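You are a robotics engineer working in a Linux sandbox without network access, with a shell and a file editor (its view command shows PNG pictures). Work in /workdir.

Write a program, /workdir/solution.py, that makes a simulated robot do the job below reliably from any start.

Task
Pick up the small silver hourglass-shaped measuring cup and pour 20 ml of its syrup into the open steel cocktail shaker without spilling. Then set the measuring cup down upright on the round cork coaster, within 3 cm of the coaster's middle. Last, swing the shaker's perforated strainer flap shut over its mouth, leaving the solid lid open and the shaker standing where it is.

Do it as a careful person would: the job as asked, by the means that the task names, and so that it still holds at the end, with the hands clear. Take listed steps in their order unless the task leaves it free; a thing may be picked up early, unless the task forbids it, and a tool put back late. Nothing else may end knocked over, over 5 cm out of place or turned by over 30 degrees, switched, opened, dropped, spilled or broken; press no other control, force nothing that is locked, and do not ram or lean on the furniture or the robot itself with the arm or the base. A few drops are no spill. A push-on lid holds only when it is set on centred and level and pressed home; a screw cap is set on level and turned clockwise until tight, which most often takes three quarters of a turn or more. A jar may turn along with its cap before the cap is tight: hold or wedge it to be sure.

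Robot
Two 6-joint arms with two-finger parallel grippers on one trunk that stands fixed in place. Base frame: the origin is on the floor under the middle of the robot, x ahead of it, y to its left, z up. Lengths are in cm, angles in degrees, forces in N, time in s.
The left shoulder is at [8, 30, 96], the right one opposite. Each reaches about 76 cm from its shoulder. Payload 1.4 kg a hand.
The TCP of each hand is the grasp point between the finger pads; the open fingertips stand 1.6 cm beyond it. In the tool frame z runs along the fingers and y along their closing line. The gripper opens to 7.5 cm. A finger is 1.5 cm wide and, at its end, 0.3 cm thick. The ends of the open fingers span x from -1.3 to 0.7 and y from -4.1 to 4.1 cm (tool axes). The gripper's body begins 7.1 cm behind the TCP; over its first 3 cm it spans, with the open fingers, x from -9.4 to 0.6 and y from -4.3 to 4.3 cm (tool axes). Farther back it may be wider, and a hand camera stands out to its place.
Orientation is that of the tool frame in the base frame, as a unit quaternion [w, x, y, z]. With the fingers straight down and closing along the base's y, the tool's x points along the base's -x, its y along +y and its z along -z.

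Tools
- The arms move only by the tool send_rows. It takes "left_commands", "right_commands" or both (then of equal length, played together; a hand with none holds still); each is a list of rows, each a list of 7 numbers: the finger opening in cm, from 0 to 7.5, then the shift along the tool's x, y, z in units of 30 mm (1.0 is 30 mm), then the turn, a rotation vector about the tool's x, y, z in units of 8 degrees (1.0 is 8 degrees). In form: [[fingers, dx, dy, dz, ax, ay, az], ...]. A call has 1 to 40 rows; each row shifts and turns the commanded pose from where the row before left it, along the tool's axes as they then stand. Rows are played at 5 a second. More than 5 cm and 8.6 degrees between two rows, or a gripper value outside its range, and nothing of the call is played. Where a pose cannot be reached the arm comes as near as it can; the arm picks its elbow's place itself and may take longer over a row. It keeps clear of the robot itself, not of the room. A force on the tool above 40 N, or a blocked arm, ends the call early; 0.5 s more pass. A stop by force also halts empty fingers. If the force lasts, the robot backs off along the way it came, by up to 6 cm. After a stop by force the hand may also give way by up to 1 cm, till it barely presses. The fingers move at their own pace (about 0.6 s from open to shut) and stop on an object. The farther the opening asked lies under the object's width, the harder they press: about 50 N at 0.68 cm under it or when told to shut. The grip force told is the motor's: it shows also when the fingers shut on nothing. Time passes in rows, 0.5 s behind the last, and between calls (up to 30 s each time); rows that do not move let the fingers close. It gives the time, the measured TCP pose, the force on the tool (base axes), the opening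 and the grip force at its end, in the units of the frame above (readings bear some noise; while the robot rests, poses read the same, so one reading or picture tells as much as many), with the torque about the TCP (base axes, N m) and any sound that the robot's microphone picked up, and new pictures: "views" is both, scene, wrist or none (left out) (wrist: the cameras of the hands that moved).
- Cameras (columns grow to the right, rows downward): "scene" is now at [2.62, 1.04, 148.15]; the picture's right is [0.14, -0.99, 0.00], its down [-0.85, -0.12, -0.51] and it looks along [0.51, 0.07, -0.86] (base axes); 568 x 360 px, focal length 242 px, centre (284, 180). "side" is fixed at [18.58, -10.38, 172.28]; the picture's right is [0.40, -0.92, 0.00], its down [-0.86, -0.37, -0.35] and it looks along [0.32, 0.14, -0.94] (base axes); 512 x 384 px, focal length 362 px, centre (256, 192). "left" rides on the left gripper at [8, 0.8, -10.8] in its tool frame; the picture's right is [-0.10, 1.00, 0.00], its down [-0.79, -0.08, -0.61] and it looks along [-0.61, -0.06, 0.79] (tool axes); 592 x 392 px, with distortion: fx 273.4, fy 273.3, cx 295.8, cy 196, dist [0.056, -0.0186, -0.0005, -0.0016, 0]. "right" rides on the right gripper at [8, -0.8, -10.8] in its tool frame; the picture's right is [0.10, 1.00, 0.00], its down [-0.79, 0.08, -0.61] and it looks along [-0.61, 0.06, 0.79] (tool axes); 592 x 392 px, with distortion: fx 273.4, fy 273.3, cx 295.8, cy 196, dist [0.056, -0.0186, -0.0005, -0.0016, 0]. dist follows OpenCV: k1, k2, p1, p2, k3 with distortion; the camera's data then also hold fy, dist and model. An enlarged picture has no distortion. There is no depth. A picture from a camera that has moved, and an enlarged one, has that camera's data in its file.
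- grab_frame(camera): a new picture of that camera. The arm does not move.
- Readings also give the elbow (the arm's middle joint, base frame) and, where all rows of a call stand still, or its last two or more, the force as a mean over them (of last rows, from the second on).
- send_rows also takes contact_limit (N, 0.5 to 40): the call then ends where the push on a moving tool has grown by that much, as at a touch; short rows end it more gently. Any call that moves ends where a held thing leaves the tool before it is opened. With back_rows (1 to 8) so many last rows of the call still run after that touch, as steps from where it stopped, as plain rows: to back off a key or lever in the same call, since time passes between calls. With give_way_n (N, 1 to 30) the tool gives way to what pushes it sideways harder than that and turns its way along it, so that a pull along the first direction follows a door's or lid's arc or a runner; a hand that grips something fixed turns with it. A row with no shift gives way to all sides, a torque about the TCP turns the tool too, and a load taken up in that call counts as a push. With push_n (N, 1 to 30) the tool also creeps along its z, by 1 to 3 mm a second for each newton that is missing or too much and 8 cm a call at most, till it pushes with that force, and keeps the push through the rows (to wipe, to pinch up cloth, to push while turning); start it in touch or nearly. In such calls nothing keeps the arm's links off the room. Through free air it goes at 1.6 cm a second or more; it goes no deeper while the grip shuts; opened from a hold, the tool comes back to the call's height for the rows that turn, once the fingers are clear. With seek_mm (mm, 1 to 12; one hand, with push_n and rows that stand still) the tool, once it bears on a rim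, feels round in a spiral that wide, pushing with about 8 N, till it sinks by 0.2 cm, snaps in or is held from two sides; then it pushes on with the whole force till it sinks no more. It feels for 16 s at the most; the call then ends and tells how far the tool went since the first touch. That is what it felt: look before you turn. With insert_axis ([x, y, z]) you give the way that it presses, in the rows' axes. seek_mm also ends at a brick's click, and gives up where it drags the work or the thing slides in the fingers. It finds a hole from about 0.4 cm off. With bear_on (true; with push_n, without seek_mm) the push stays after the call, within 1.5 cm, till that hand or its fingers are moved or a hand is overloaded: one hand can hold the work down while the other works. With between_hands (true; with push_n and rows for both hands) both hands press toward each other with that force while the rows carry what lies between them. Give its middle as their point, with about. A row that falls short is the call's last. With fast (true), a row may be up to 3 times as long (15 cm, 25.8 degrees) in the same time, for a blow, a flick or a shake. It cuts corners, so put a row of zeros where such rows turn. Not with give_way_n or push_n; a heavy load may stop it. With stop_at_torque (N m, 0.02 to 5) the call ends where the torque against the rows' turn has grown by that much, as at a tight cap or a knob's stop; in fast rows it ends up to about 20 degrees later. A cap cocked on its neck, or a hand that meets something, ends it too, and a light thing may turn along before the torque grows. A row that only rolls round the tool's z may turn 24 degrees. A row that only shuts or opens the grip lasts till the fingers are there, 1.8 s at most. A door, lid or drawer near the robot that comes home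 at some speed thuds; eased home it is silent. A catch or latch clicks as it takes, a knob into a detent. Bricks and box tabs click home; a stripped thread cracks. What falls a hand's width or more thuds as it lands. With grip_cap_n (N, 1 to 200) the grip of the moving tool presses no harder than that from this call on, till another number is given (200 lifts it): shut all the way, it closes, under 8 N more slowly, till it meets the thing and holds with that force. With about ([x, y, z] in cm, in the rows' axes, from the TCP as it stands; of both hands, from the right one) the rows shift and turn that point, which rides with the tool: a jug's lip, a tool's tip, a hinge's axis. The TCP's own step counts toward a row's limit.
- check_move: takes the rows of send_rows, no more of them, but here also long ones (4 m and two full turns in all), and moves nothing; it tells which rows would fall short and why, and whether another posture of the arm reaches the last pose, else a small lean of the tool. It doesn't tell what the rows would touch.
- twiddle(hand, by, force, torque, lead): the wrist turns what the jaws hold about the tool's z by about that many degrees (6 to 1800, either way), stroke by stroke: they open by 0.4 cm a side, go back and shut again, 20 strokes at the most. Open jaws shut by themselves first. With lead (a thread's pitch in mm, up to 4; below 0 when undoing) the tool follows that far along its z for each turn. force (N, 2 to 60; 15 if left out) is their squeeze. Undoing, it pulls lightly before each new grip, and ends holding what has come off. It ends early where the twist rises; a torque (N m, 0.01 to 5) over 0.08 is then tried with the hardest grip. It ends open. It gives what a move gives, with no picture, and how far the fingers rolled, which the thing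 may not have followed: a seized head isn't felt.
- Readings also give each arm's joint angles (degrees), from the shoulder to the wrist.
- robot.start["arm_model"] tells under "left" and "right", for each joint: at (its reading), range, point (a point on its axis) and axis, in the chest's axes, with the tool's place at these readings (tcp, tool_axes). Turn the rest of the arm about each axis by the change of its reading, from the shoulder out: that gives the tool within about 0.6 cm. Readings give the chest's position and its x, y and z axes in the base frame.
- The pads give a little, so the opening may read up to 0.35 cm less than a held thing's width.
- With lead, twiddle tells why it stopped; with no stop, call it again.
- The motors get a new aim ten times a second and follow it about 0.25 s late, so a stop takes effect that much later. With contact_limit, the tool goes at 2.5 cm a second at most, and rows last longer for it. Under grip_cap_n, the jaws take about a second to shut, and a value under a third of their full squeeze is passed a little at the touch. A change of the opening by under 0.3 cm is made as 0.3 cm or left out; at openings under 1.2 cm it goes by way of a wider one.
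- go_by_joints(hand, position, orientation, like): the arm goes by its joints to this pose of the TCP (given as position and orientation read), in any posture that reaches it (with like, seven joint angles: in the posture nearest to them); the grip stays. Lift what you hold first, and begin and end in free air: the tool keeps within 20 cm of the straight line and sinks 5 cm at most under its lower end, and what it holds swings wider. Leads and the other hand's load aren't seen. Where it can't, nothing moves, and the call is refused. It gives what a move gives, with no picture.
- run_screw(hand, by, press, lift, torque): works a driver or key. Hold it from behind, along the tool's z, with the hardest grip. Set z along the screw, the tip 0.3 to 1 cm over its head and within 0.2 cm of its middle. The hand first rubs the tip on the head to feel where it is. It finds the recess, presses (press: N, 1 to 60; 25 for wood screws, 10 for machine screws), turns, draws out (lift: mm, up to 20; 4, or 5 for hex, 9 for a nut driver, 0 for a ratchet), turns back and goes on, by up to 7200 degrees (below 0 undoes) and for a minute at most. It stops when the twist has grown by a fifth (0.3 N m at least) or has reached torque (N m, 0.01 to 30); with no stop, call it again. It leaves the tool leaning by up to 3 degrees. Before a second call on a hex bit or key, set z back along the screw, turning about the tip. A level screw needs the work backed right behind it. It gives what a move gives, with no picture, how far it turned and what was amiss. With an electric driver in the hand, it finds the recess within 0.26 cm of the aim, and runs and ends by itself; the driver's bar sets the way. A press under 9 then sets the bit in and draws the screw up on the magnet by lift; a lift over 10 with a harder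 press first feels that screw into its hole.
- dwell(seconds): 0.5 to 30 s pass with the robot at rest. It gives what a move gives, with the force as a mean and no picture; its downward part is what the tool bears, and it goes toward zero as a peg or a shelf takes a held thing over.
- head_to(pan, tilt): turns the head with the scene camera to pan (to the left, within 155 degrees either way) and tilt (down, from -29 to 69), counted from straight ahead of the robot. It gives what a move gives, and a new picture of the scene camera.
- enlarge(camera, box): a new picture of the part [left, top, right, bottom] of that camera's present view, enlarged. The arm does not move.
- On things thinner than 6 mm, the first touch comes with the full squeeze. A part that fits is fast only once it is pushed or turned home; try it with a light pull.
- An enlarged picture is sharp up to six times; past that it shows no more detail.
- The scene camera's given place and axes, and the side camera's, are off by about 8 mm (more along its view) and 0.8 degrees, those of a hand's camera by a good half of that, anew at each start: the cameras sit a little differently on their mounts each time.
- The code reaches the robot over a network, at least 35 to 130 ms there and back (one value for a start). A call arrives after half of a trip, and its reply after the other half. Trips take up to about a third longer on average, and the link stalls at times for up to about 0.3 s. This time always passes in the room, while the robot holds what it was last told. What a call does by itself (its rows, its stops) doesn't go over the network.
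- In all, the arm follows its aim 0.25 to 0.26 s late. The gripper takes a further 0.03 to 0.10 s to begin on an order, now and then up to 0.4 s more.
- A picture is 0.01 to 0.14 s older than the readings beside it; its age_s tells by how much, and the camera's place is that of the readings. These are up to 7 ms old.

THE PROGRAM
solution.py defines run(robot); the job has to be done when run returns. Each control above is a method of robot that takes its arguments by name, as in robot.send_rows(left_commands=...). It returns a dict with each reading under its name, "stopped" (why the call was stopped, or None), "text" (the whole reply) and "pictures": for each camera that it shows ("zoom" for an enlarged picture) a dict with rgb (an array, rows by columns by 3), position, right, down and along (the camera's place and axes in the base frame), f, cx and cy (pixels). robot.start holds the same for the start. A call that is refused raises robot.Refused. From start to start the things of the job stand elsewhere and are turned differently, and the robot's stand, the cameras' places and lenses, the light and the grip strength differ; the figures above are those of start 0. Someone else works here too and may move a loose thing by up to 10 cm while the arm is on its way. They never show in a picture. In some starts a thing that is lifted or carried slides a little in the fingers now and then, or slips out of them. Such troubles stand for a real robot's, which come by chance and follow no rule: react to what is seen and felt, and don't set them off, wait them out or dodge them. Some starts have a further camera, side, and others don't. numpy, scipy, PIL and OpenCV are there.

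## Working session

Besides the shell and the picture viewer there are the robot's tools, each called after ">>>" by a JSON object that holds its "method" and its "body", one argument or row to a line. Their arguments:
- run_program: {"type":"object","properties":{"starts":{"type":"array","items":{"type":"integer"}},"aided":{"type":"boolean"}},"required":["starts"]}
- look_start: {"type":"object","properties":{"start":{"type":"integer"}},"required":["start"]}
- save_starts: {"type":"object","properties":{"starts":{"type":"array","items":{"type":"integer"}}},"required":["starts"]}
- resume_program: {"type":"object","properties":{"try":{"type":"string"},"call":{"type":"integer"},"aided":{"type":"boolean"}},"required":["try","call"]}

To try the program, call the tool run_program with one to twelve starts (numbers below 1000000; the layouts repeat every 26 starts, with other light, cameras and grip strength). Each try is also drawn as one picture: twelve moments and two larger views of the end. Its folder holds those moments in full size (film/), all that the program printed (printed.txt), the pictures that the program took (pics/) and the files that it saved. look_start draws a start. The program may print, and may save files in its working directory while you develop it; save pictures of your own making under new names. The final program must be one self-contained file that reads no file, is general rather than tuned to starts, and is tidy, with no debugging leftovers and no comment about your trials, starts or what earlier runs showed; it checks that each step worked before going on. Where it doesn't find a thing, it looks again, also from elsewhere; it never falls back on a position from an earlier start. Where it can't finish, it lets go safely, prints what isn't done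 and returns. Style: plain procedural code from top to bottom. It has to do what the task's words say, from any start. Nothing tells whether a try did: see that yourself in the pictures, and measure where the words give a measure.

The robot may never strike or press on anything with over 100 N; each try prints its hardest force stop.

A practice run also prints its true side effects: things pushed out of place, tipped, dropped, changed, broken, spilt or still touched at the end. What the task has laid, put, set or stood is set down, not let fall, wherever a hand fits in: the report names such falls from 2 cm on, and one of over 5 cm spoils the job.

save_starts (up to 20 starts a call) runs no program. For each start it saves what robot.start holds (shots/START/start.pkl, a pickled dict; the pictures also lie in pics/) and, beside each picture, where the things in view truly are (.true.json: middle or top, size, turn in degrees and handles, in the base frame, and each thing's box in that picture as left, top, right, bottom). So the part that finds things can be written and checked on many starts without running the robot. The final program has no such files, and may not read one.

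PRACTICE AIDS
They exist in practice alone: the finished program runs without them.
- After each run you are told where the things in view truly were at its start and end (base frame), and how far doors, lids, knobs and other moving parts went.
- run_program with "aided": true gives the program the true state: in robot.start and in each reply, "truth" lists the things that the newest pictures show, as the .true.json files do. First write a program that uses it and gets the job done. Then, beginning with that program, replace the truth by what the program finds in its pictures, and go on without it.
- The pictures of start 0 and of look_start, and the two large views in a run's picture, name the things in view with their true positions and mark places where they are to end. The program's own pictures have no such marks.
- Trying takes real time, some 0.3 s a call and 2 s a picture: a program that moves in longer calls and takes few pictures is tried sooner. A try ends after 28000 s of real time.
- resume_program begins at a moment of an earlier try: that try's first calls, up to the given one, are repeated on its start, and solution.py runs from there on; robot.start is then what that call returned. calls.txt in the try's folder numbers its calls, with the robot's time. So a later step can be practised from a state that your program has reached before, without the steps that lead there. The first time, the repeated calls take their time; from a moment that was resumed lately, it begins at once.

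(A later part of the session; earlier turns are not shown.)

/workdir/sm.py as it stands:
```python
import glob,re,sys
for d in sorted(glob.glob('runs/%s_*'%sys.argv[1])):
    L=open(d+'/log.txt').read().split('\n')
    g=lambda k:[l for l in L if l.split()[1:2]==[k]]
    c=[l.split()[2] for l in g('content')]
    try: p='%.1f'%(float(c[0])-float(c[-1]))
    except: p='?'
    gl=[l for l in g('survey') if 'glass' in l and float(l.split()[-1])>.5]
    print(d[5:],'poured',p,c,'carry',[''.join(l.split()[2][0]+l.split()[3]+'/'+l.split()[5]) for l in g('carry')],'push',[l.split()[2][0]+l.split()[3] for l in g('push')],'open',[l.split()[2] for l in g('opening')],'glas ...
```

>>> {"method": "run_program", "body": {
  "starts": [4,51,104,131,211,292,373,401,533,717,1087,2023],
  "aided": true
}}

```text
start 4: the program ran to its end; ended at 330 s after 277 calls; force stops 0; side effects: none; picture: runs/027_start4/film.png
truly, at the start (base frame, cm): jigger middle [46.3, 3.0, 76.4], turned -164.0 degrees; left cocktail shaker middle [65.3, 7.3, 79.9], turned -169.0 degrees; coaster middle [56.1, -9.6, 72.3], turned -107.0 degrees; left cocktail shaker strainer middle [61.9, 5.1, 92.5], turned to 102.0 degrees (shut 0.0, open 104.0); shot glass middle [50.6, 27.6, 75.0], turned 45.0 degrees; glasswasher start button middle [47.4, -26.2, 64.1], slid to -0.0 (shut 0.0, open 0.2); glasswasher program dial middle [28.3, -8.4, 64.7], turned to 0.0 degrees (shut 0.0, open 240.0); left cocktail shaker lid middle [70.0, 6.0, 91.9], turned to 102.1 degrees (shut 0.0, open 104.0)
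truly, at the end (base frame, cm): jigger middle [55.9, -8.1, 77.0], turned -160.0 degrees; left cocktail shaker middle [65.3, 7.3, 79.9], turned -171.0 degrees; coaster middle [56.2, -9.6, 72.3], turned -107.0 degrees; left cocktail shaker strainer middle [65.4, 9.3, 87.5], turned to -0.0 degrees (shut 0.0, open 104.0); shot glass middle [50.6, 27.6, 75.0], turned 45.0 degrees; glasswasher start button middle [47.4, -26.2, 64.1], slid to -0.0 (shut 0.0, open 0.2); glasswasher program dial middle [28.3, -8.4, 64.7], turned to 0.0 degrees (shut 0.0, open 240.0)
truly, parts that move: left cocktail shaker strainer turns from 0 (shut) to 104 (open) degrees: 102 at the start, -0 to 102.1 on the way, -0 at the end; glasswasher start button slides from 0 (shut) to 2 (open) mm: -0 at the start, -0 to -0 on the way, -0 at the end; glasswasher program dial turns from 0 (shut) to 240 (open) degrees: 0 at the start, 0 to 0 on the way, 0 at the end; left cocktail shaker lid turns from 0 (shut) to 104 (open) degrees: 102.1 at the start, 102.1 to 102.9 on the way, 102.9 at the end; glasswasher door turns from 0 (shut) to 88 (open) degrees: -0 at the start, -0 to -0 on the way, -0 at the end; machine isolator switch turns from 0 (shut) to 90 (open) degrees: 90 at the start, 90 to 90 on the way, 90 at the end
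Done.
real 1065 s

start 51: the program ran to its end; ended at 257 s after 220 calls; force stops 0; side effects: none; picture: runs/027_start51/film.png
truly, at the start (base frame, cm): jigger middle [49.3, 24.4, 76.4], turned 117.0 degrees; left cocktail shaker middle [57.4, 13.5, 79.9], turned -175.0 degrees; coaster middle [63.4, -7.2, 72.3], turned -94.0 degrees; left cocktail shaker strainer middle [53.8, 11.7, 92.5], turned to 102.0 degrees (shut 0.0, open 104.0); shot glass middle [60.2, 31.9, 75.0], turned 45.0 degrees; glasswasher start button middle [47.4, -26.2, 64.1], slid to -0.0 (shut 0.0, open 0.2); left cocktail shaker lid middle [62.0, 11.8, 91.9], turned to 102.1 degrees (shut 0.0, open 104.0); glasswasher program dial middle [28.3, -8.4, 64.7], turned to 0.0 degrees (shut 0.0, open 240.0)
truly, at the end (base frame, cm): jigger middle [63.5, -7.0, 77.0], turned 110.0 degrees; left cocktail shaker middle [57.4, 13.5, 79.9], turned -175.0 degrees; coaster middle [63.4, -7.2, 72.3], turned -94.0 degrees; left cocktail shaker strainer middle [57.7, 15.5, 87.5], turned to -0.0 degrees (shut 0.0, open 104.0); shot glass middle [60.2, 31.9, 75.0], turned 45.0 degrees; glasswasher start button middle [47.4, -26.2, 64.1], slid to -0.0 (shut 0.0, open 0.2); left cocktail shaker lid middle [62.1, 11.7, 91.8], turned to 103.9 degrees (shut 0.0, open 104.0); glasswasher program dial middle [28.3, -8.4, 64.7], turned to 0.0 degrees (shut 0.0, open 240.0)
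truly, parts that move: left cocktail shaker strainer turns from 0 (shut) to 104 (open) degrees: 102 at the start, -0 to 102.3 on the way, -0 at the end; glasswasher start button slides from 0 (shut) to 2 (open) mm: -0 at the start, -0 to -0 on the way, -0 at the end; left cocktail shaker lid turns from 0 (shut) to 104 (open) degrees: 102.1 at the start, 102.1 to 103.9 on the way, 103.9 at the end; glasswasher program dial turns from 0 (shut) to 240 (open) degrees: 0 at the start, 0 to 0 on the way, 0 at the end; machine isolator switch turns from 0 (shut) to 90 (open) degrees: 90 at the start, 90 to 90 on the way, 90 at the end; glasswasher door turns from 0 (shut) to 88 (open) degrees: -0 at the start, -0 to -0 on the way, -0 at the end
Done.
real 932 s

start 104: the program ran to its end; ended at 322 s after 267 calls; force stops 0; side effects: none; picture: runs/027_start104/film.png
truly, at the start (base frame, cm): jigger middle [35.4, 2.0, 76.4], turned 130.0 degrees; left cocktail shaker middle [65.8, 10.9, 79.9], turned 162.0 degrees; coaster middle [60.0, -13.6, 72.3], turned -119.0 degrees; left cocktail shaker strainer middle [61.8, 10.6, 92.5], turned to 102.0 degrees (shut 0.0, open 104.0); shot glass middle [56.5, 21.7, 75.0], turned 45.0 degrees; glasswasher start button middle [47.4, -26.2, 64.1], slid to -0.0 (shut 0.0, open 0.2); glasswasher program dial middle [28.3, -8.4, 64.7], turned to 0.0 degrees (shut 0.0, open 240.0); left cocktail shaker lid middle [69.3, 7.5, 91.9], turned to 102.1 degrees (shut 0.0, open 104.0)
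truly, at the end (base frame, cm): jigger middle [62.1, -3.7, 77.0], turned -155.0 degrees; left cocktail shaker middle [65.8, 10.9, 79.9], turned 162.0 degrees; coaster middle [60.8, -4.3, 72.3], turned -118.0 degrees; left cocktail shaker strainer middle [66.7, 12.6, 87.5], turned to -0.0 degrees (shut 0.0, open 104.0); shot glass middle [56.5, 21.7, 75.0], turned 45.0 degrees; glasswasher start button middle [47.4, -26.2, 64.1], slid to -0.0 (shut 0.0, open 0.2); glasswasher program dial middle [28.3, -8.4, 64.7], turned to 0.0 degrees (shut 0.0, open 240.0)
truly, parts that move: left cocktail shaker strainer turns from 0 (shut) to 104 (open) degrees: 102 at the start, -0 to 102.1 on the way, -0 at the end; glasswasher start button slides from 0 (shut) to 2 (open) mm: -0 at the start, -0 to -0 on the way, -0 at the end; glasswasher program dial turns from 0 (shut) to 240 (open) degrees: 0 at the start, 0 to 0 on the way, 0 at the end; left cocktail shaker lid turns from 0 (shut) to 104 (open) degrees: 102.1 at the start, 102.1 to 103.2 on the way, 103.2 at the end; glasswasher door turns from 0 (shut) to 88 (open) degrees: -0 at the start, -0 to -0 on the way, -0 at the end; machine isolator switch turns from 0 (shut) to 90 (open) degrees: 90 at the start, 90 to 90 on the way, 90 at the end
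Done.
real 1125 s

start 131: the program ran to its end; ended at 249 s after 213 calls; force stops 0; side effects: none; picture: runs/027_start131/film.png
truly, at the start (base frame, cm): jigger middle [35.4, 13.3, 76.4], turned 33.0 degrees; left cocktail shaker middle [73.3, 1.4, 79.9], turned -121.0 degrees; coaster middle [51.7, -6.6, 72.3], turned 110.0 degrees; left cocktail shaker strainer middle [72.7, -2.6, 92.5], turned to 102.0 degrees (shut 0.0, open 104.0); shot glass middle [55.9, 22.3, 75.0], turned 45.0 degrees; glasswasher start button middle [47.4, -26.2, 64.1], slid to -0.0 (shut 0.0, open 0.2); glasswasher program dial middle [28.3, -8.4, 64.7], turned to 0.0 degrees (shut 0.0, open 240.0)
truly, at the end (base frame, cm): jigger middle [52.6, -6.3, 77.0], turned 71.0 degrees; left cocktail shaker middle [73.3, 1.4, 79.9], turned -121.0 degrees; coaster middle [51.7, -6.6, 72.3], turned 110.0 degrees; left cocktail shaker strainer middle [71.8, 2.7, 87.5], turned to -0.0 degrees (shut 0.0, open 104.0); shot glass middle [55.9, 22.3, 75.0], turned 45.0 degrees; glasswasher start button middle [47.4, -26.2, 64.1], slid to -0.0 (shut 0.0, open 0.2); glasswasher program dial middle [28.3, -8.4, 64.7], turned to 0.0 degrees (shut 0.0, open 240.0)
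truly, parts that move: left cocktail shaker strainer turns from 0 (shut) to 104 (open) degrees: 102 at the start, -0 to 102.1 on the way, -0 at the end; glasswasher start button slides from 0 (shut) to 2 (open) mm: -0 at the start, -0 to -0 on the way, -0 at the end; glasswasher program dial turns from 0 (shut) to 240 (open) degrees: 0 at the start, 0 to 0 on the way, 0 at the end; glasswasher door turns from 0 (shut) to 88 (open) degrees: -0 at the start, -0 to -0 on the way, -0 at the end; left cocktail shaker lid turns from 0 (shut) to 104 (open) degrees: 102.1 at the start, 102.1 to 103 on the way, 103 at the end; machine isolator switch turns from 0 (shut) to 90 (open) degrees: 90 at the start, 90 to 90 on the way, 90 at the end
Done.
real 884 s

start 211: the program ran to its end; ended at 381 s after 302 calls; force stops 0; side effects: none; picture: runs/027_start211/film.png
truly, at the start (base frame, cm): jigger middle [36.1, -0.4, 76.4], turned -168.0 degrees; left cocktail shaker middle [58.5, 4.3, 79.9], turned -135.0 degrees; coaster middle [59.1, -15.3, 72.3], turned 88.0 degrees; left cocktail shaker strainer middle [56.9, 0.6, 92.5], turned to 102.0 degrees (shut 0.0, open 104.0); shot glass middle [51.9, 23.6, 75.0], turned 45.0 degrees; glasswasher start button middle [50.9, -22.6, 64.1], slid to -0.0 (shut 0.0, open 0.2); left cocktail shaker lid middle [63.1, 6.0, 91.9], turned to 102.1 degrees (shut 0.0, open 104.0); glasswasher program dial middle [31.9, -4.9, 64.7], turned to 0.0 degrees (shut 0.0, open 240.0)
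truly, at the end (base frame, cm): jigger middle [59.6, -15.0, 77.0], turned -71.0 degrees; left cocktail shaker middle [58.5, 4.3, 79.9], turned -134.0 degrees; coaster middle [59.1, -15.3, 72.3], turned 88.0 degrees; left cocktail shaker strainer middle [57.4, 5.9, 87.5], turned to -0.0 degrees (shut 0.0, open 104.0); shot glass middle [51.9, 23.6, 75.0], turned 45.0 degrees; glasswasher start button middle [50.9, -22.6, 64.1], slid to -0.0 (shut 0.0, open 0.2); glasswasher program dial middle [31.9, -4.9, 64.7], turned to 0.0 degrees (shut 0.0, open 240.0); left cocktail shaker lid middle [63.2, 6.0, 91.8], turned to 103.3 degrees (shut 0.0, open 104.0); glasswasher power button middle [25.4, 2.8, 64.1], slid to -0.0 (shut 0.0, open 0.2)
truly, parts that move: left cocktail shaker strainer turns from 0 (shut) to 104 (open) degrees: 102 at the start, -0 to 102.2 on the way, -0 at the end; glasswasher start button slides from 0 (shut) to 2 (open) mm: -0 at the start, -0 to -0 on the way, -0 at the end; left cocktail shaker lid turns from 0 (shut) to 104 (open) degrees: 102.1 at the start, 102.1 to 103.3 on the way, 103.3 at the end; glasswasher program dial turns from 0 (shut) to 240 (open) degrees: 0 at the start, 0 to 0 on the way, 0 at the end; glasswasher door turns from 0 (shut) to 88 (open) degrees: -0 at the start, -0 to -0 on the way, -0 at the end; machine isolator switch turns from 0 (shut) to 90 (open) degrees: 90 at the start, 90 to 90 on the way, 90 at the end; glasswasher power button slides from 0 (shut) to 2 (open) mm: -0 at the start, -0 to -0 on the way, -0 at the end
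Trouble: the fingers haven't closed on the cup as they should
Trouble: the fingers haven't closed on the cup as they should
Done.
real 1092 s

start 292: the program ran to its end; ended at 284 s after 234 calls; force stops 0; side effects: none; picture: runs/027_start292/film.png
truly, at the start (base frame, cm): jigger middle [45.7, 26.5, 76.4], turned -86.0 degrees; left cocktail shaker middle [65.1, -9.2, 79.9], turned -102.0 degrees; coaster middle [37.0, -3.8, 72.3], turned 27.0 degrees; left cocktail shaker strainer middle [65.8, -13.2, 92.5], turned to 102.0 degrees (shut 0.0, open 104.0); glasswasher program dial middle [29.1, 19.0, 64.7], turned to 0.0 degrees (shut 0.0, open 240.0); glasswasher start button middle [30.0, -7.0, 64.1], slid to -0.0 (shut 0.0, open 0.2); shot glass middle [70.3, 14.1, 75.0], turned 0.0 degrees; bottle cooler door middle [34.9, -51.6, 49.8], turned to 0.0 degrees (shut 0.0, open 112.0)
truly, at the end (base frame, cm): jigger middle [37.4, -3.3, 77.0], turned -88.0 degrees; left cocktail shaker middle [65.1, -9.2, 79.9], turned -102.0 degrees; coaster middle [37.0, -3.8, 72.3], turned 27.0 degrees; left cocktail shaker strainer middle [63.2, -8.4, 87.5], turned to -0.0 degrees (shut 0.0, open 104.0); glasswasher power button middle [30.0, 29.0, 64.1], slid to -0.0 (shut 0.0, open 0.2); glasswasher program dial middle [29.1, 19.0, 64.7], turned to 0.0 degrees (shut 0.0, open 240.0); glasswasher start button middle [30.0, -7.0, 64.1], slid to -0.0 (shut 0.0, open 0.2)
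truly, parts that move: left cocktail shaker strainer turns from 0 (shut) to 104 (open) degrees: 102 at the start, -0 to 102.3 on the way, -0 at the end; glasswasher program dial turns from 0 (shut) to 240 (open) degrees: 0 at the start, 0 to 0 on the way, 0 at the end; glasswasher start button slides from 0 (shut) to 2 (open) mm: -0 at the start, -0 to -0 on the way, -0 at the end; bottle cooler door turns from 0 (shut) to 112 (open) degrees: 0 at the start, 0 to 0 on the way, 0 at the end; glasswasher power button slides from 0 (shut) to 2 (open) mm: -0 at the start, -0 to -0 on the way, -0 at the end; glasswasher door turns from 0 (shut) to 88 (open) degrees: -0 at the start, -0 to -0 on the way, -0 at the end; left cocktail shaker lid turns from 0 (shut) to 104 (open) degrees: 102.1 at the start, 102.1 to 103.8 on the way, 103.8 at the end; machine isolator switch turns from 0 (shut) to 90 (open) degrees: 90 at the start, 90 to 90 on the way, 90 at the end
Done.
real 965 s

start 373: the program ran to its end; ended at 361 s after 279 calls; force stops 0; side effects: none; picture: runs/027_start373/film.png
truly, at the start (base frame, cm): jigger middle [42.1, -4.7, 76.4], turned -66.0 degrees; left cocktail shaker middle [62.6, 8.1, 79.9], turned 163.0 degrees; coaster middle [62.7, -11.0, 72.3], turned -109.0 degrees; left cocktail shaker strainer middle [58.6, 7.7, 92.5], turned to 102.0 degrees (shut 0.0, open 104.0); shot glass middle [57.0, 21.2, 75.0], turned 45.0 degrees; glasswasher start button middle [47.4, -26.2, 64.1], slid to -0.0 (shut 0.0, open 0.2); glasswasher program dial middle [28.3, -8.4, 64.7], turned to 0.0 degrees (shut 0.0, open 240.0); left cocktail shaker lid middle [66.2, 4.8, 91.9], turned to 102.1 degrees (shut 0.0, open 104.0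)
truly, at the end (base frame, cm): jigger middle [62.9, -10.5, 77.0], turned -69.0 degrees; left cocktail shaker middle [62.6, 8.1, 79.9], turned 164.0 degrees; coaster middle [62.7, -11.0, 72.3], turned -109.0 degrees; left cocktail shaker strainer middle [63.5, 9.9, 87.5], turned to -0.0 degrees (shut 0.0, open 104.0); shot glass middle [57.0, 21.2, 75.0], turned 45.0 degrees; glasswasher start button middle [47.4, -26.2, 64.1], slid to -0.0 (shut 0.0, open 0.2); glasswasher program dial middle [28.3, -8.4, 64.7], turned to 0.0 degrees (shut 0.0, open 240.0)
truly, parts that move: left cocktail shaker strainer turns from 0 (shut) to 104 (open) degrees: 102 at the start, -0 to 102.1 on the way, -0 at the end; glasswasher start button slides from 0 (shut) to 2 (open) mm: -0 at the start, -0 to -0 on the way, -0 at the end; glasswasher program dial turns from 0 (shut) to 240 (open) degrees: 0 at the start, 0 to 0 on the way, 0 at the end; left cocktail shaker lid turns from 0 (shut) to 104 (open) degrees: 102.1 at the start, 102.1 to 103.1 on the way, 103.1 at the end; glasswasher door turns from 0 (shut) to 88 (open) degrees: -0 at the start, -0 to -0 on the way, -0 at the end; machine isolator switch turns from 0 (shut) to 90 (open) degrees: 90 at the start, 90 to 90 on the way, 90 at the end
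Done.
real 1080 s

start 401: the program ran to its end; ended at 362 s after 305 calls; force stops 0; side effects: none; picture: runs/027_start401/film.png
truly, at the start (base frame, cm): jigger middle [46.3, 1.6, 76.4], turned -121.0 degrees; left cocktail shaker middle [66.8, 9.8, 79.9], turned 42.0 degrees; coaster middle [67.3, -7.9, 72.3], turned -127.0 degrees; left cocktail shaker strainer middle [68.5, 13.4, 92.5], turned to 102.0 degrees (shut 0.0, open 104.0); shot glass middle [61.8, 26.4, 75.0], turned 45.0 degrees; glasswasher start button middle [50.9, -29.7, 64.1], slid to -0.0 (shut 0.0, open 0.2); glasswasher program dial middle [31.9, -12.0, 64.7], turned to 0.0 degrees (shut 0.0, open 240.0); left cocktail shaker lid middle [62.1, 8.4, 91.9], turned to 102.1 degrees (shut 0.0, open 104.0)
truly, at the end (base frame, cm): jigger middle [67.6, -8.2, 77.0], turned -106.0 degrees; left cocktail shaker middle [66.9, 9.8, 79.9], turned 41.0 degrees; coaster middle [67.3, -7.9, 72.3], turned -127.0 degrees; left cocktail shaker strainer middle [67.9, 8.0, 87.5], turned to -0.0 degrees (shut 0.0, open 104.0); shot glass middle [61.8, 26.4, 75.0], turned 45.0 degrees; glasswasher start button middle [50.9, -29.7, 64.1], slid to -0.0 (shut 0.0, open 0.2); glasswasher program dial middle [31.9, -12.0, 64.7], turned to 0.0 degrees (shut 0.0, open 240.0); left cocktail shaker lid middle [62.0, 8.5, 91.8], turned to 103.6 degrees (shut 0.0, open 104.0); glasswasher power button middle [25.4, -4.3, 64.1], slid to -0.0 (shut 0.0, open 0.2)
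truly, parts that move: left cocktail shaker strainer turns from 0 (shut) to 104 (open) degrees: 102 at the start, -0 to 102.2 on the way, -0 at the end; glasswasher start button slides from 0 (shut) to 2 (open) mm: -0 at the start, -0 to -0 on the way, -0 at the end; glasswasher program dial turns from 0 (shut) to 240 (open) degrees: 0 at the start, 0 to 0 on the way, 0 at the end; left cocktail shaker lid turns from 0 (shut) to 104 (open) degrees: 102.1 at the start, 102.1 to 103.6 on the way, 103.6 at the end; glasswasher door turns from 0 (shut) to 88 (open) degrees: -0 at the start, -0 to -0 on the way, -0 at the end; machine isolator switch turns from 0 (shut) to 90 (open) degrees: 90 at the start, 90 to 90 on the way, 90 at the end; glasswasher power button slides from 0 (shut) to 2 (open) mm: -0 at the start, -0 to -0 on the way, -0 at the end
Done.
real 1197 s

start 533: the program ran to its end; ended at 356 s after 294 calls; force stops 0; side effects: none; picture: runs/027_start533/film.png
truly, at the start (base frame, cm): jigger middle [41.2, 11.0, 76.4], turned -128.0 degrees; left cocktail shaker middle [69.0, 3.0, 79.9], turned 19.0 degrees; coaster middle [42.1, -2.1, 72.3], turned 147.0 degrees; left cocktail shaker strainer middle [72.0, 5.7, 92.5], turned to 102.0 degrees (shut 0.0, open 104.0); shot glass middle [53.7, 25.4, 75.0], turned 45.0 degrees; glasswasher start button middle [50.9, -22.6, 64.1], slid to -0.0 (shut 0.0, open 0.2); glasswasher program dial middle [31.9, -4.9, 64.7], turned to 0.0 degrees (shut 0.0, open 240.0); left cocktail shaker lid middle [64.1, 3.5, 91.9], turned to 102.1 degrees (shut 0.0, open 104.0)
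truly, at the end (base frame, cm): jigger middle [42.3, -1.5, 77.0], turned -97.0 degrees; left cocktail shaker middle [69.0, 3.0, 79.9], turned 19.0 degrees; coaster middle [42.2, -2.1, 72.3], turned 147.0 degrees; left cocktail shaker strainer middle [69.2, 1.0, 87.5], turned to -0.0 degrees (shut 0.0, open 104.0); shot glass middle [53.7, 25.4, 75.0], turned 45.0 degrees; glasswasher start button middle [50.9, -22.6, 64.1], slid to -0.0 (shut 0.0, open 0.2); glasswasher program dial middle [31.9, -4.9, 64.7], turned to 0.0 degrees (shut 0.0, open 240.0)
truly, parts that move: left cocktail shaker strainer turns from 0 (shut) to 104 (open) degrees: 102 at the start, -0 to 102.3 on the way, -0 at the end; glasswasher start button slides from 0 (shut) to 2 (open) mm: -0 at the start, -0 to -0 on the way, -0 at the end; glasswasher program dial turns from 0 (shut) to 240 (open) degrees: 0 at the start, 0 to 0 on the way, 0 at the end; left cocktail shaker lid turns from 0 (shut) to 104 (open) degrees: 102.1 at the start, 102.1 to 104 on the way, 104 at the end; glasswasher door turns from 0 (shut) to 88 (open) degrees: -0 at the start, -0 to -0 on the way, -0 at the end; machine isolator switch turns from 0 (shut) to 90 (open) degrees: 90 at the start, 90 to 90 on the way, 90 at the end
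Trouble: the left arm didn't get through: it fell short
Trouble: the left arm didn't get through: it fell short
Done.
real 1186 s

start 717: the program ran to its end; ended at 275 s after 233 calls; force stops 0; side effects: none; picture: runs/027_start717/film.png
truly, at the start (base frame, cm): jigger middle [43.5, 9.8, 76.4], turned -70.0 degrees; left cocktail shaker middle [65.1, 13.5, 79.9], turned -18.0 degrees; coaster middle [66.9, -7.4, 72.3], turned 48.0 degrees; left cocktail shaker strainer middle [69.1, 13.8, 92.5], turned to 102.0 degrees (shut 0.0, open 104.0); shot glass middle [58.2, 22.8, 75.0], turned 45.0 degrees; left cocktail shaker lid middle [61.5, 16.9, 91.9], turned to 102.1 degrees (shut 0.0, open 104.0); glasswasher start button middle [54.4, -26.2, 64.1], slid to -0.0 (shut 0.0, open 0.2); glasswasher program dial middle [35.4, -8.4, 64.7], turned to 0.0 degrees (shut 0.0, open 240.0)
truly, at the end (base frame, cm): jigger middle [67.0, -8.0, 77.0], turned -67.0 degrees; left cocktail shaker middle [65.0, 13.3, 79.9], turned -16.0 degrees; coaster middle [66.9, -7.4, 72.3], turned 48.0 degrees; left cocktail shaker strainer middle [64.1, 11.6, 87.5], turned to -0.0 degrees (shut 0.0, open 104.0); left cocktail shaker lid middle [61.3, 16.7, 91.8], turned to 103.7 degrees (shut 0.0, open 104.0); shot glass middle [58.2, 22.8, 75.0], turned 45.0 degrees; glasswasher start button middle [54.4, -26.2, 64.1], slid to -0.0 (shut 0.0, open 0.2); glasswasher program dial middle [35.4, -8.4, 64.7], turned to 0.0 degrees (shut 0.0, open 240.0)
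truly, parts that move: left cocktail shaker strainer turns from 0 (shut) to 104 (open) degrees: 102 at the start, -0 to 102.1 on the way, -0 at the end; left cocktail shaker lid turns from 0 (shut) to 104 (open) degrees: 102.1 at the start, 102.1 to 103.7 on the way, 103.7 at the end; glasswasher start button slides from 0 (shut) to 2 (open) mm: -0 at the start, -0 to -0 on the way, -0 at the end; glasswasher program dial turns from 0 (shut) to 240 (open) degrees: 0 at the start, 0 to 0 on the way, 0 at the end; glasswasher door turns from 0 (shut) to 88 (open) degrees: -0 at the start, -0 to -0 on the way, -0 at the end; machine isolator switch turns from 0 (shut) to 90 (open) degrees: 90 at the start, 90 to 90 on the way, 90 at the end
Done.
real 1014 s

start 1087: the program ran to its end; ended at 382 s after 299 calls; force stops 0; side effects: none; picture: runs/027_start1087/film.png
truly, at the start (base frame, cm): jigger middle [32.4, 2.0, 76.4], turned -40.0 degrees; left cocktail shaker middle [46.6, 4.2, 79.9], turned -17.0 degrees; coaster middle [54.3, -23.1, 72.3], turned -46.0 degrees; left cocktail shaker strainer middle [50.6, 4.6, 92.5], turned to 102.0 degrees (shut 0.0, open 104.0); left cocktail shaker lid middle [43.0, 7.6, 91.9], turned to 102.1 degrees (shut 0.0, open 104.0); shot glass middle [54.1, 18.7, 75.0], turned 45.0 degrees; glasswasher start button middle [50.9, -29.7, 64.1], slid to -0.0 (shut 0.0, open 0.2); glasswasher program dial middle [31.9, -12.0, 64.7], turned to 0.0 degrees (shut 0.0, open 240.0)
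truly, at the end (base frame, cm): jigger middle [55.2, -22.7, 77.0], turned 55.0 degrees; left cocktail shaker middle [46.6, 4.3, 79.9], turned -17.0 degrees; coaster middle [54.3, -23.1, 72.3], turned -46.0 degrees; left cocktail shaker strainer middle [45.7, 2.5, 87.5], turned to -0.0 degrees (shut 0.0, open 104.0); left cocktail shaker lid middle [42.9, 7.6, 91.8], turned to 103.2 degrees (shut 0.0, open 104.0); shot glass middle [54.1, 18.7, 75.0], turned 45.0 degrees; glasswasher start button middle [50.9, -29.7, 64.1], slid to -0.0 (shut 0.0, open 0.2); glasswasher program dial middle [31.9, -12.0, 64.7], turned to 0.0 degrees (shut 0.0, open 240.0); glasswasher power button middle [25.4, -4.3, 64.1], slid to -0.0 (shut 0.0, open 0.2)
truly, parts that move: left cocktail shaker strainer turns from 0 (shut) to 104 (open) degrees: 102 at the start, -0 to 102.2 on the way, -0 at the end; left cocktail shaker lid turns from 0 (shut) to 104 (open) degrees: 102.1 at the start, 102.1 to 103.2 on the way, 103.2 at the end; glasswasher start button slides from 0 (shut) to 2 (open) mm: -0 at the start, -0 to -0 on the way, -0 at the end; glasswasher program dial turns from 0 (shut) to 240 (open) degrees: 0 at the start, 0 to 0 on the way, 0 at the end; glasswasher power button slides from 0 (shut) to 2 (open) mm: -0 at the start, -0 to -0 on the way, -0 at the end; glasswasher door turns from 0 (shut) to 88 (open) degrees: -0 at the start, -0 to -0 on the way, -0 at the end; machine isolator switch turns from 0 (shut) to 90 (open) degrees: 90 at the start, 90 to 90 on the way, 90 at the end
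Done.
real 1177 s

start 2023: the program ran to its end; ended at 262 s after 202 calls; force stops 0; side effects: none; picture: runs/027_start2023/film.png
truly, at the start (base frame, cm): jigger middle [32.4, 2.0, 76.4], turned -40.0 degrees; left cocktail shaker middle [46.6, 4.2, 79.9], turned -17.0 degrees; coaster middle [54.3, -23.1, 72.3], turned -46.0 degrees; left cocktail shaker strainer middle [50.6, 4.6, 92.5], turned to 102.0 degrees (shut 0.0, open 104.0); left cocktail shaker lid middle [43.0, 7.6, 91.9], turned to 102.1 degrees (shut 0.0, open 104.0); shot glass middle [54.1, 18.7, 75.0], turned 45.0 degrees; glasswasher start button middle [50.9, -29.7, 64.1], slid to -0.0 (shut 0.0, open 0.2); glasswasher program dial middle [31.9, -12.0, 64.7], turned to 0.0 degrees (shut 0.0, open 240.0)
truly, at the end (base frame, cm): jigger middle [55.0, -22.7, 77.0], turned 63.0 degrees; left cocktail shaker middle [45.9, 4.4, 79.9], turned -24.0 degrees; coaster middle [54.3, -23.1, 72.3], turned -46.0 degrees; left cocktail shaker strainer middle [44.7, 2.8, 87.5], turned to -0.0 degrees (shut 0.0, open 104.0); left cocktail shaker lid middle [42.6, 8.2, 91.8], turned to 103.7 degrees (shut 0.0, open 104.0); shot glass middle [54.1, 18.7, 75.0], turned 45.0 degrees; glasswasher start button middle [50.9, -29.7, 64.1], slid to -0.0 (shut 0.0, open 0.2); glasswasher program dial middle [31.9, -12.0, 64.7], turned to 0.0 degrees (shut 0.0, open 240.0); glasswasher power button middle [25.4, -4.3, 64.1], slid to -0.0 (shut 0.0, open 0.2)
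truly, parts that move: left cocktail shaker strainer turns from 0 (shut) to 104 (open) degrees: 102 at the start, -0 to 102.1 on the way, -0 at the end; left cocktail shaker lid turns from 0 (shut) to 104 (open) degrees: 102.1 at the start, 102.1 to 103.7 on the way, 103.7 at the end; glasswasher start button slides from 0 (shut) to 2 (open) mm: -0 at the start, -0 to -0 on the way, -0 at the end; glasswasher program dial turns from 0 (shut) to 240 (open) degrees: 0 at the start, 0 to 0 on the way, 0 at the end; glasswasher power button slides from 0 (shut) to 2 (open) mm: -0 at the start, -0 to -0 on the way, -0 at the end; glasswasher door turns from 0 (shut) to 88 (open) degrees: -0 at the start, -0 to -0 on the way, -0 at the end; machine isolator switch turns from 0 (shut) to 90 (open) degrees: 90 at the start, 90 to 90 on the way, 90 at the end
Done.
real 900 s
```

```bash
cd /workdir; export OMP_NUM_THREADS=1; python3 sm.py 027; python3 t54.py 027; grep " survey coaster" runs/027_start104/log.txt | cut -c1-100
```

```text
027_start104 poured 21.1 ['25.19', '4.10'] carry ['r0.95/2.20', 'r0.83/2.20'] push ['l0.09'] open ['102.00', '1.00'] glass 12 reach 0 |
027_start1087 poured 20.0 ['24.80', '7.37', '4.85'] carry ['r0.51/2.20'] push ['r0.16'] open ['102.00', '0.00'] glass 12 reach 0 |
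027_start131 poured 21.1 ['26.23', '5.11'] carry ['r1.39/2.20'] push ['r0.20'] open ['101.00', '0.00'] glass 9 reach 0 |
027_start2023 poured 19.3 ['24.80', '5.48'] carry ['r0.51/2.20'] push ['r0.17'] open ['102.00', '3.00'] glass 10 reach 0 |
027_start211 poured 20.7 ['26.10', '25.12', '25.13', '5.40'] carry ['r0.79/2.20', 'r0.57/2.20'] push ['l0.09'] open ['102.00', '0'] glass 17 reach 0 | 102 TROUBLE the fingers haven't closed on the cup as they should 134 TROUBLE the fingers haven't closed on the cup as they should
027_start292 poured 18.8 ['26.52', '7.75'] carry ['l1.84/2.20'] push ['r0.09'] open ['103.00', '0.00'] glass 12 reach 0 |
027_start373 poured 20.3 ['25.15', '4.81'] carry ['r1.07/2.20', 'r1.74/2.20'] push ['l0.09'] open ['102.00', '0.00'] glass 14 reach 0 |
027_start4 poured 20.6 ['25.22', '4.66'] carry ['r0.73/2.20', 'r1.42/2.20'] push ['l0.09'] open ['103.00', '0.00'] glass 12 reach 0 |
027_start401 poured 20.7 ['25.17', '4.48'] carry ['r0.63/2.20', 'r1.51/2.20'] push ['l0.58'] open ['103.00', '0'] glass 13 reach 0 |
027_start51 poured 20.1 ['25.10', '4.99'] carry ['r1.57/2.20'] push ['l0.09'] open ['101.00', '0'] glass 11 reach 0 |
027_start533 poured 21.3 ['24.98', '3.66'] carry ['r1.32/2.20'] push ['l3.57', 'r0.36'] open ['103.00', '39.00', '1.00'] glass 10 reach 7 | 111 TROUBLE the left arm didn't get through: it fell short 116 TROUBLE the left arm didn't get through: it fell short
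027_start717 poured 19.2 ['25.10', '5.88'] carry ['r1.51/2.20'] push ['l1.17'] open ['102.00', '0'] glass 10 reach 0 |
027_start104 aim 68.63 true 69 left 4.10 err [-0.1 -0.2 -0.2  0.2  0.8  1. ] share [0.78 0.57 0.45 0.32 0.28]
027_start1087 aim 69.36 true 68 left 7.37 err [0.8 1.9 1.5 2.4 0.2 0.3] share [0.74 0.5  0.41 0.29 0.27]
027_start1087 aim 73.15 true 72 left 4.85 err [0.4 1.2 1.  0.3 0.1 0.1] share [0.74 0.53 0.4  0.3  0.28]
027_start131 aim 66.64 true 66 left 5.11 err [ 1.5  0.7  1.4  1.5  1.1 -0.8] share [0.83 0.47 0.55 0.5  0.48]
027_start2023 aim 69.36 true 69 left 5.48 err [0.4 0.5 1.1 1.4 1.2 0.6] share [0.72 0.53 0.55 0.42 0.39]
027_start211 aim 66.89 true 68 left 5.40 err [-1.2 -1.1 -1.9 -1.9 -1.8 -1.4] share [0.83 0.52 0.51 0.46 0.44]
027_start292 aim 66.09 true 65 left 7.75 err [0.3 0.7 0.8 0.6 0.7 0.3] share [0.76 0.5  0.46 0.39 0.36]
027_start373 aim 68.71 true 68 left 4.81 err [ 0.3  0.5 -0.   0.6  0.3  0.3] share [0.78 0.55 0.51 0.41 0.37]
027_start4   aim 68.57 true 68 left 4.66 err [1.1 0.4 0.6 1.  0.9 1.4] share [0.84 0.54 0.51 0.48 0.45]
027_start401 aim 68.68 true 68 left 4.48 err [0.7 0.3 1.4 3.  1.  0.4] share [0.73 0.19 0.33 0.16 0.12]
027_start51  aim 68.81 true 67 left 4.99 err [1.  1.9 1.5 1.3 1.1 1.8] share [0.76 0.51 0.47 0.43 0.42]
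027_start533 aim 69.04 true 69 left 3.66 err [ 0.3  0.8  2.   1.9  2.7 -0.8] share [0.77 0.21 0.1  0.11 0.11]
027_start717 aim 68.81 true 69 left 5.88 err [ 0.6 -0.2  1.   1.2  0.4  0.6] share [0.73 0.49 0.42 0.35 0.33]
[0.48 0.58 0.78 1.04 0.67 0.29 0.61 0.68 0.71 0.63] [0.62 0.79 0.96 1.16 0.95 0.84 0.71 0.81 0.78 0.75]
7 survey coaster [ 59.96 -12.18  72.6 ] 0.98
7 survey coaster [ 59.96 -12.18  72.6 ] 0.98
23 survey coaster [ 59.96 -12.17  72.6 ] 0.90
54 survey coaster [71.41 -3.69 72.37] 0.22
54 survey coaster [ 56.88 -13.73  72.37] 0.22
84 survey coaster [ 60.17 -12.84  72.37] 0.98
90 survey coaster [ 60.17 -12.84  72.37] 0.98
117 survey coaster [ 60.42 -13.71  71.65] 0.98
169 survey coaster [ 59.76 -14.1   71.93] 0.81
191 survey coaster [60.53 -4.68 71.93] 0.96
196 survey coaster [60.53 -4.67 71.93] 0.94
227 survey coaster [60.94 -3.79 72.09] 0.67
257 survey coaster [60.95 -3.78 72.09] 0.85
270 survey coaster [60.94 -3.78 72.09] 0.85
```

```bash
cd /workdir; grep -v "true cup\| survey \| level " runs/027_start211/log.txt | awk '/ waist /{p=1} p' | cut -c1-200 | head -60
```

```text
78 waist left 0.71 -60
78 route 0.82 3 [37.1  24.29 79.77] z[ 0.47 -0.81 -0.34]
83 rows l 14 [37.3 24.6 79.9] lag [0.2 0.3 0.2] lead [0. 0. 0.] F [-0.4  0.1  2.7] w 7.50 q [-17.  23.   0. 154. -33.  22. -52.] 
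83 sight cup [-0.07  0.44 -1.23] 0.57 lean [ 1.88 -4.29] #14
91 rows l 8 [39.3 20.5 77.1] lag [-0.1  0.1  0.3] lead [0. 0. 0.] F [-1.1  0.6  2. ] w 7.50 q [ -6.  31.   0. 152. -50.  32. -40.] 
91 sight cup [ 0.26 -0.68 -0.11] 0.59 lean [ 1.09 -2.41] #15
93 rows l 8 [41.7 16.1 76. ] lag [-0.2  0.   0.1] lead [0. 0. 0.] F [-1.8  1.5  2.6] w 7.50 q [  3.  39.   0. 147. -62.  38. -29.] 
93 sight cup [-0.17 -0.19  0.34] 0.59 lean [ 2.65 -2.18] #16
95 rows l 6 [41.7 16.1 73.8] lag [-0.1  0.1  0.1] lead [0. 0. 0.] F [-0.9  0.2  1.9] w 7.50 q [  3.  45.   0. 145. -65.  38. -28.] 
100 rows l 8 [41.7 16.1 73.8] lag [-0.1  0.   0.1] lead [0. 0. 0.] F [-0.5  1.3  1.8] w 3.33 q [  3.  45.   0. 145. -65.  38. -28.] 
102 rows l 4 [41.7 16.1 73.8] lag [-0.1  0.   0.1] lead [0. 0. 0.] F [-1.4  0.7  1.1] w 7.45 q [  3.  45.   0. 145. -65.  38. -28.] 
102 TROUBLE the fingers haven't closed on the cup as they should
105 rows l 14 [37.4 23.6 78.5] lag [ 0.  -0.1 -0.4] lead [0. 0. 0.] F [ 2.  -2.6 -5.6] w 7.45 q [-14.  26.   0. 154. -37.  26. -50.] 
105 route 0.86 3 [30. 35. 96.] z[ 0.44 -0.37 -0.82]
108 rows l 13 [30.  34.7 95.6] lag [ 0.  -0.3 -0.4] lead [0. 0. 0.] F [-1.7 -1.5 -3.4] w 7.45 q [-25. -19.   0. 129.  52.  56. -59.] 
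108 content 25.12 {'keep': np.float64(6.101499554558799)}
108 waist left 0.34 -60
108 route 0.88 3 [37.22 24.62 79.5 ] z[ 0.47 -0.81 -0.34]
116 rows l 15 [37.5 24.8 79.5] lag [0.3 0.2 0. ] lead [0. 0. 0.] F [-0.6  0.8  2.1] w 7.45 q [-17.  24.   0. 153. -35.  22. -52.] 
116 sight cup [-0.21 -0.09 -0.98] 0.57 lean [ 1.28 -2.07] #20
124 rows l 8 [39.3 20.4 76.9] lag [-0.1  0.   0.2] lead [0. 0. 0.] F [-2.6  1.5  3.2] w 7.45 q [ -6.  34.   0. 152. -56.  30. -38.] 
124 sight cup [ 0.29 -0.48 -0.14] 0.59 lean [ 1.31 -2.65] #21
126 rows l 8 [41.9 16.2 76.1] lag [-0.   0.1  0.3] lead [0. 0. 0.] F [-1.8  2.5  2. ] w 7.45 q [  3.  39.   0. 147. -62.  38. -29.] 
126 sight cup [-0.13 -0.23  0.41] 0.58 lean [ 2.47 -2.11] #22
128 rows l 6 [41.7 16.1 73.9] lag [0.  0.1 0.1] lead [0. 0. 0.] F [-0.5 -0.1  2.9] w 7.45 q [  3.  45.   0. 145. -65.  38. -28.] 
132 rows l 8 [41.8 16.1 73.8] lag [0.  0.1 0.1] lead [0. 0. 0.] F [-1.2  0.2  2.3] w 3.38 q [  3.  45.   0. 145. -65.  38. -28.] 
134 rows l 4 [41.8 16.1 73.8] lag [0.  0.  0.1] lead [0. 0. 0.] F [-1.5  0.1  1.3] w 7.50 q [  3.  45.   0. 145. -65.  38. -28.] 
134 TROUBLE the fingers haven't closed on the cup as they should
138 rows l 14 [37.4 23.6 78.5] lag [-0.1 -0.1 -0.3] lead [0. 0. 0.] F [ 1.5 -0.1 -2.8] w 7.50 q [-14.  25.   0. 154. -36.  26. -50.] 
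138 route 0.88 3 [30. 35. 96.] z[ 0.44 -0.37 -0.82]
141 rows l 15 [29.9 34.9 95.7] lag [-0.1 -0.1 -0.3] lead [0. 0. 0.] F [ 0.6 -1.7 -1.5] w 7.50 q [-26. -19.   0. 129.  52.  56. -59.] 
141 content 25.13 {'keep': np.float64(6.101499554558799)}
141 waist left 0.23 -80
141 route 0.29 1 [40.06 25.65 79.5 ] z[ 0.16 -0.93 -0.34]
148 rows l 12 [40.  25.7 79.4] lag [-0.1  0.1 -0.1] lead [0. 0. 0.] F [-1.   0.1  1.8] w 7.50 q [ -18.   38.    0.  117.   40.   19. -108.] 
148 sight cup [-0.77 -1.25 -0.58] 0.59 lean [ 2.41 -2.39] #26
156 rows l 9 [40.4 19.7 77.1] lag [ 0.  -0.  -0.1] lead [0. 0. 0.] F [ 1.2  1.5 -0.6] w 7.50 q [ -7.  37.   0. 126.   8.  19. -80.] 
156 sight cup [ 0.36  0.93 -0.26] 0.59 lean [ 1.92 -1.67] #27
158 rows l 7 [41.7 16.5 76.6] lag [0.3 0.1 0.5] lead [0. 0. 0.] F [0.5 1.1 1.8] w 7.50 q [ -2.  39.   0. 128.  -9.  20. -67.] 
159 rows l 2 [41.4 16.4 76.2] lag [0.3 0.1 0.4] lead [-0.2 -0.1 -0.4] F [0.7 1.  1.5] w 7.50 q [ -2.  39.   0. 128. -10.  20. -66.] 
159 sight cup [ 0.08  0.02 -0.03] 0.56 lean [ 0.81 -2.09] #28
162 rows l 7 [41.2 16.4 73.6] lag [0.1 0.1 0.4] lead [-0.2 -0.1 -0.4] F [ 0.3 -0.3  2.7] w 7.50 q [ -2.  44.   0. 128. -16.  21. -66.] 
166 rows l 8 [41.2 16.3 73.6] lag [0.1 0.  0.3] lead [-0.2 -0.1 -0.4] F [0.3 0.7 1.3] w 2.75 q [ -1.  44.   0. 129. -16.  21. -66.] 
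168 rows l 6 [40.9 16.4 75.1] lag [-0.2  0.2 -0.4] lead [-0.2 -0.1 -0.4] F [ 2.5  0.2 -5. ] w 2.75 q [ -1.  40.   0. 130. -13.  21. -65.] 
169 rows l 3 [41.1 16.4 75.5] lag [-0.4  0.2 -0.5] lead [ 0.1 -0.2  0.2] F [ 0.  -0.2 -3.6] w 2.75 q [ -1.  40.   0. 130. -13.  22. -65.] 
170 rows l 2 [41.1 16.3 75.6] lag [-0.6  0.2 -0.7] lead [ 0.3 -0.2  0.5] F [ 0.4  0.5 -3.7] w 2.75 q [ -1.  40.   0. 129. -12.  22. -65.] 
170 grip [2.34 0.02 0.85] z[-0.93 -0.   -0.36] 0.51 lean [ 1.19 -1.4 ] #29
170 route 0.62 4 [51.14 23.39 87.59] z[ 0.9  -0.25 -0.36]
176 rows l 22 [51.  23.5 87.5] lag [-0.2  0.2 -0.1] lead [0. 0. 0.] F [0.7 0.3 2. ] w 2.73 q [  4.  16.   0. 143. -49.  78.  -3.] 
176 grip [ 2.42 -0.01  0.71] z[-0.93 -0.   -0.37] 0.65 lean [ 0.47 -0.2 ] #30
176 sight shaker [ 1.06 -1.25  0.41] 0.64 lean [0.05 0.23] #31
176 pour 0.87 [-16.02 -75.    12.    11.    10.     9.     8.     8.     9.  ]
176 route 0.47 3 [56.97  7.71 93.04] z[ 0.89 -0.26 -0.37]
183 rows l 14 [56.6  7.9 92.8] lag [-0.4  0.2 -0.3] lead [0. 0. 0.] F [-4.2  2.2 -1. ] w 2.73 q [ 25.  24.   0. 114. -27.  96.   5.] 
183 grip [ 2.44 -0.    0.76] z[-0.93 -0.   -0.36] 0.64 lean [ 1.25 -0.42] #32
186 rows l 8 [58.5  9.2 92.7] lag [-0.4  0.2 -0.3] lead [0. 0. 0.] F [-4.4  1.9  0.2] w 2.73 q [ 26.  28.   0. 105. -19. 104. -10.] 
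186 grip [2.42 0.01 0.79] z[-0.94 -0.   -0.35] 0.57 lean [  0.64 -17.53] #33
186 sight shaker [-0.79  0.01 -0.02] 0.63 lean [0.12 0.31] #34
188 rows l 3 [57.9  9.2 91.9] lag [-0.2  0.2 -1.1] lead [0. 0. 0.] F [ 3.1 -1.4 -1.6] w 2.73 q [ 26.  28.   0. 106. -19. 104. -10.] 
189 rows l 3 [57.9  9.1 92.4] lag [-0.3  0.2 -1.5] lead [ 0.1 -0.1  0.9] F [ 5.3 -1.5 -1.8] w 2.73 q [ 26.  27.   0. 107. -20. 104. -10.] 
```

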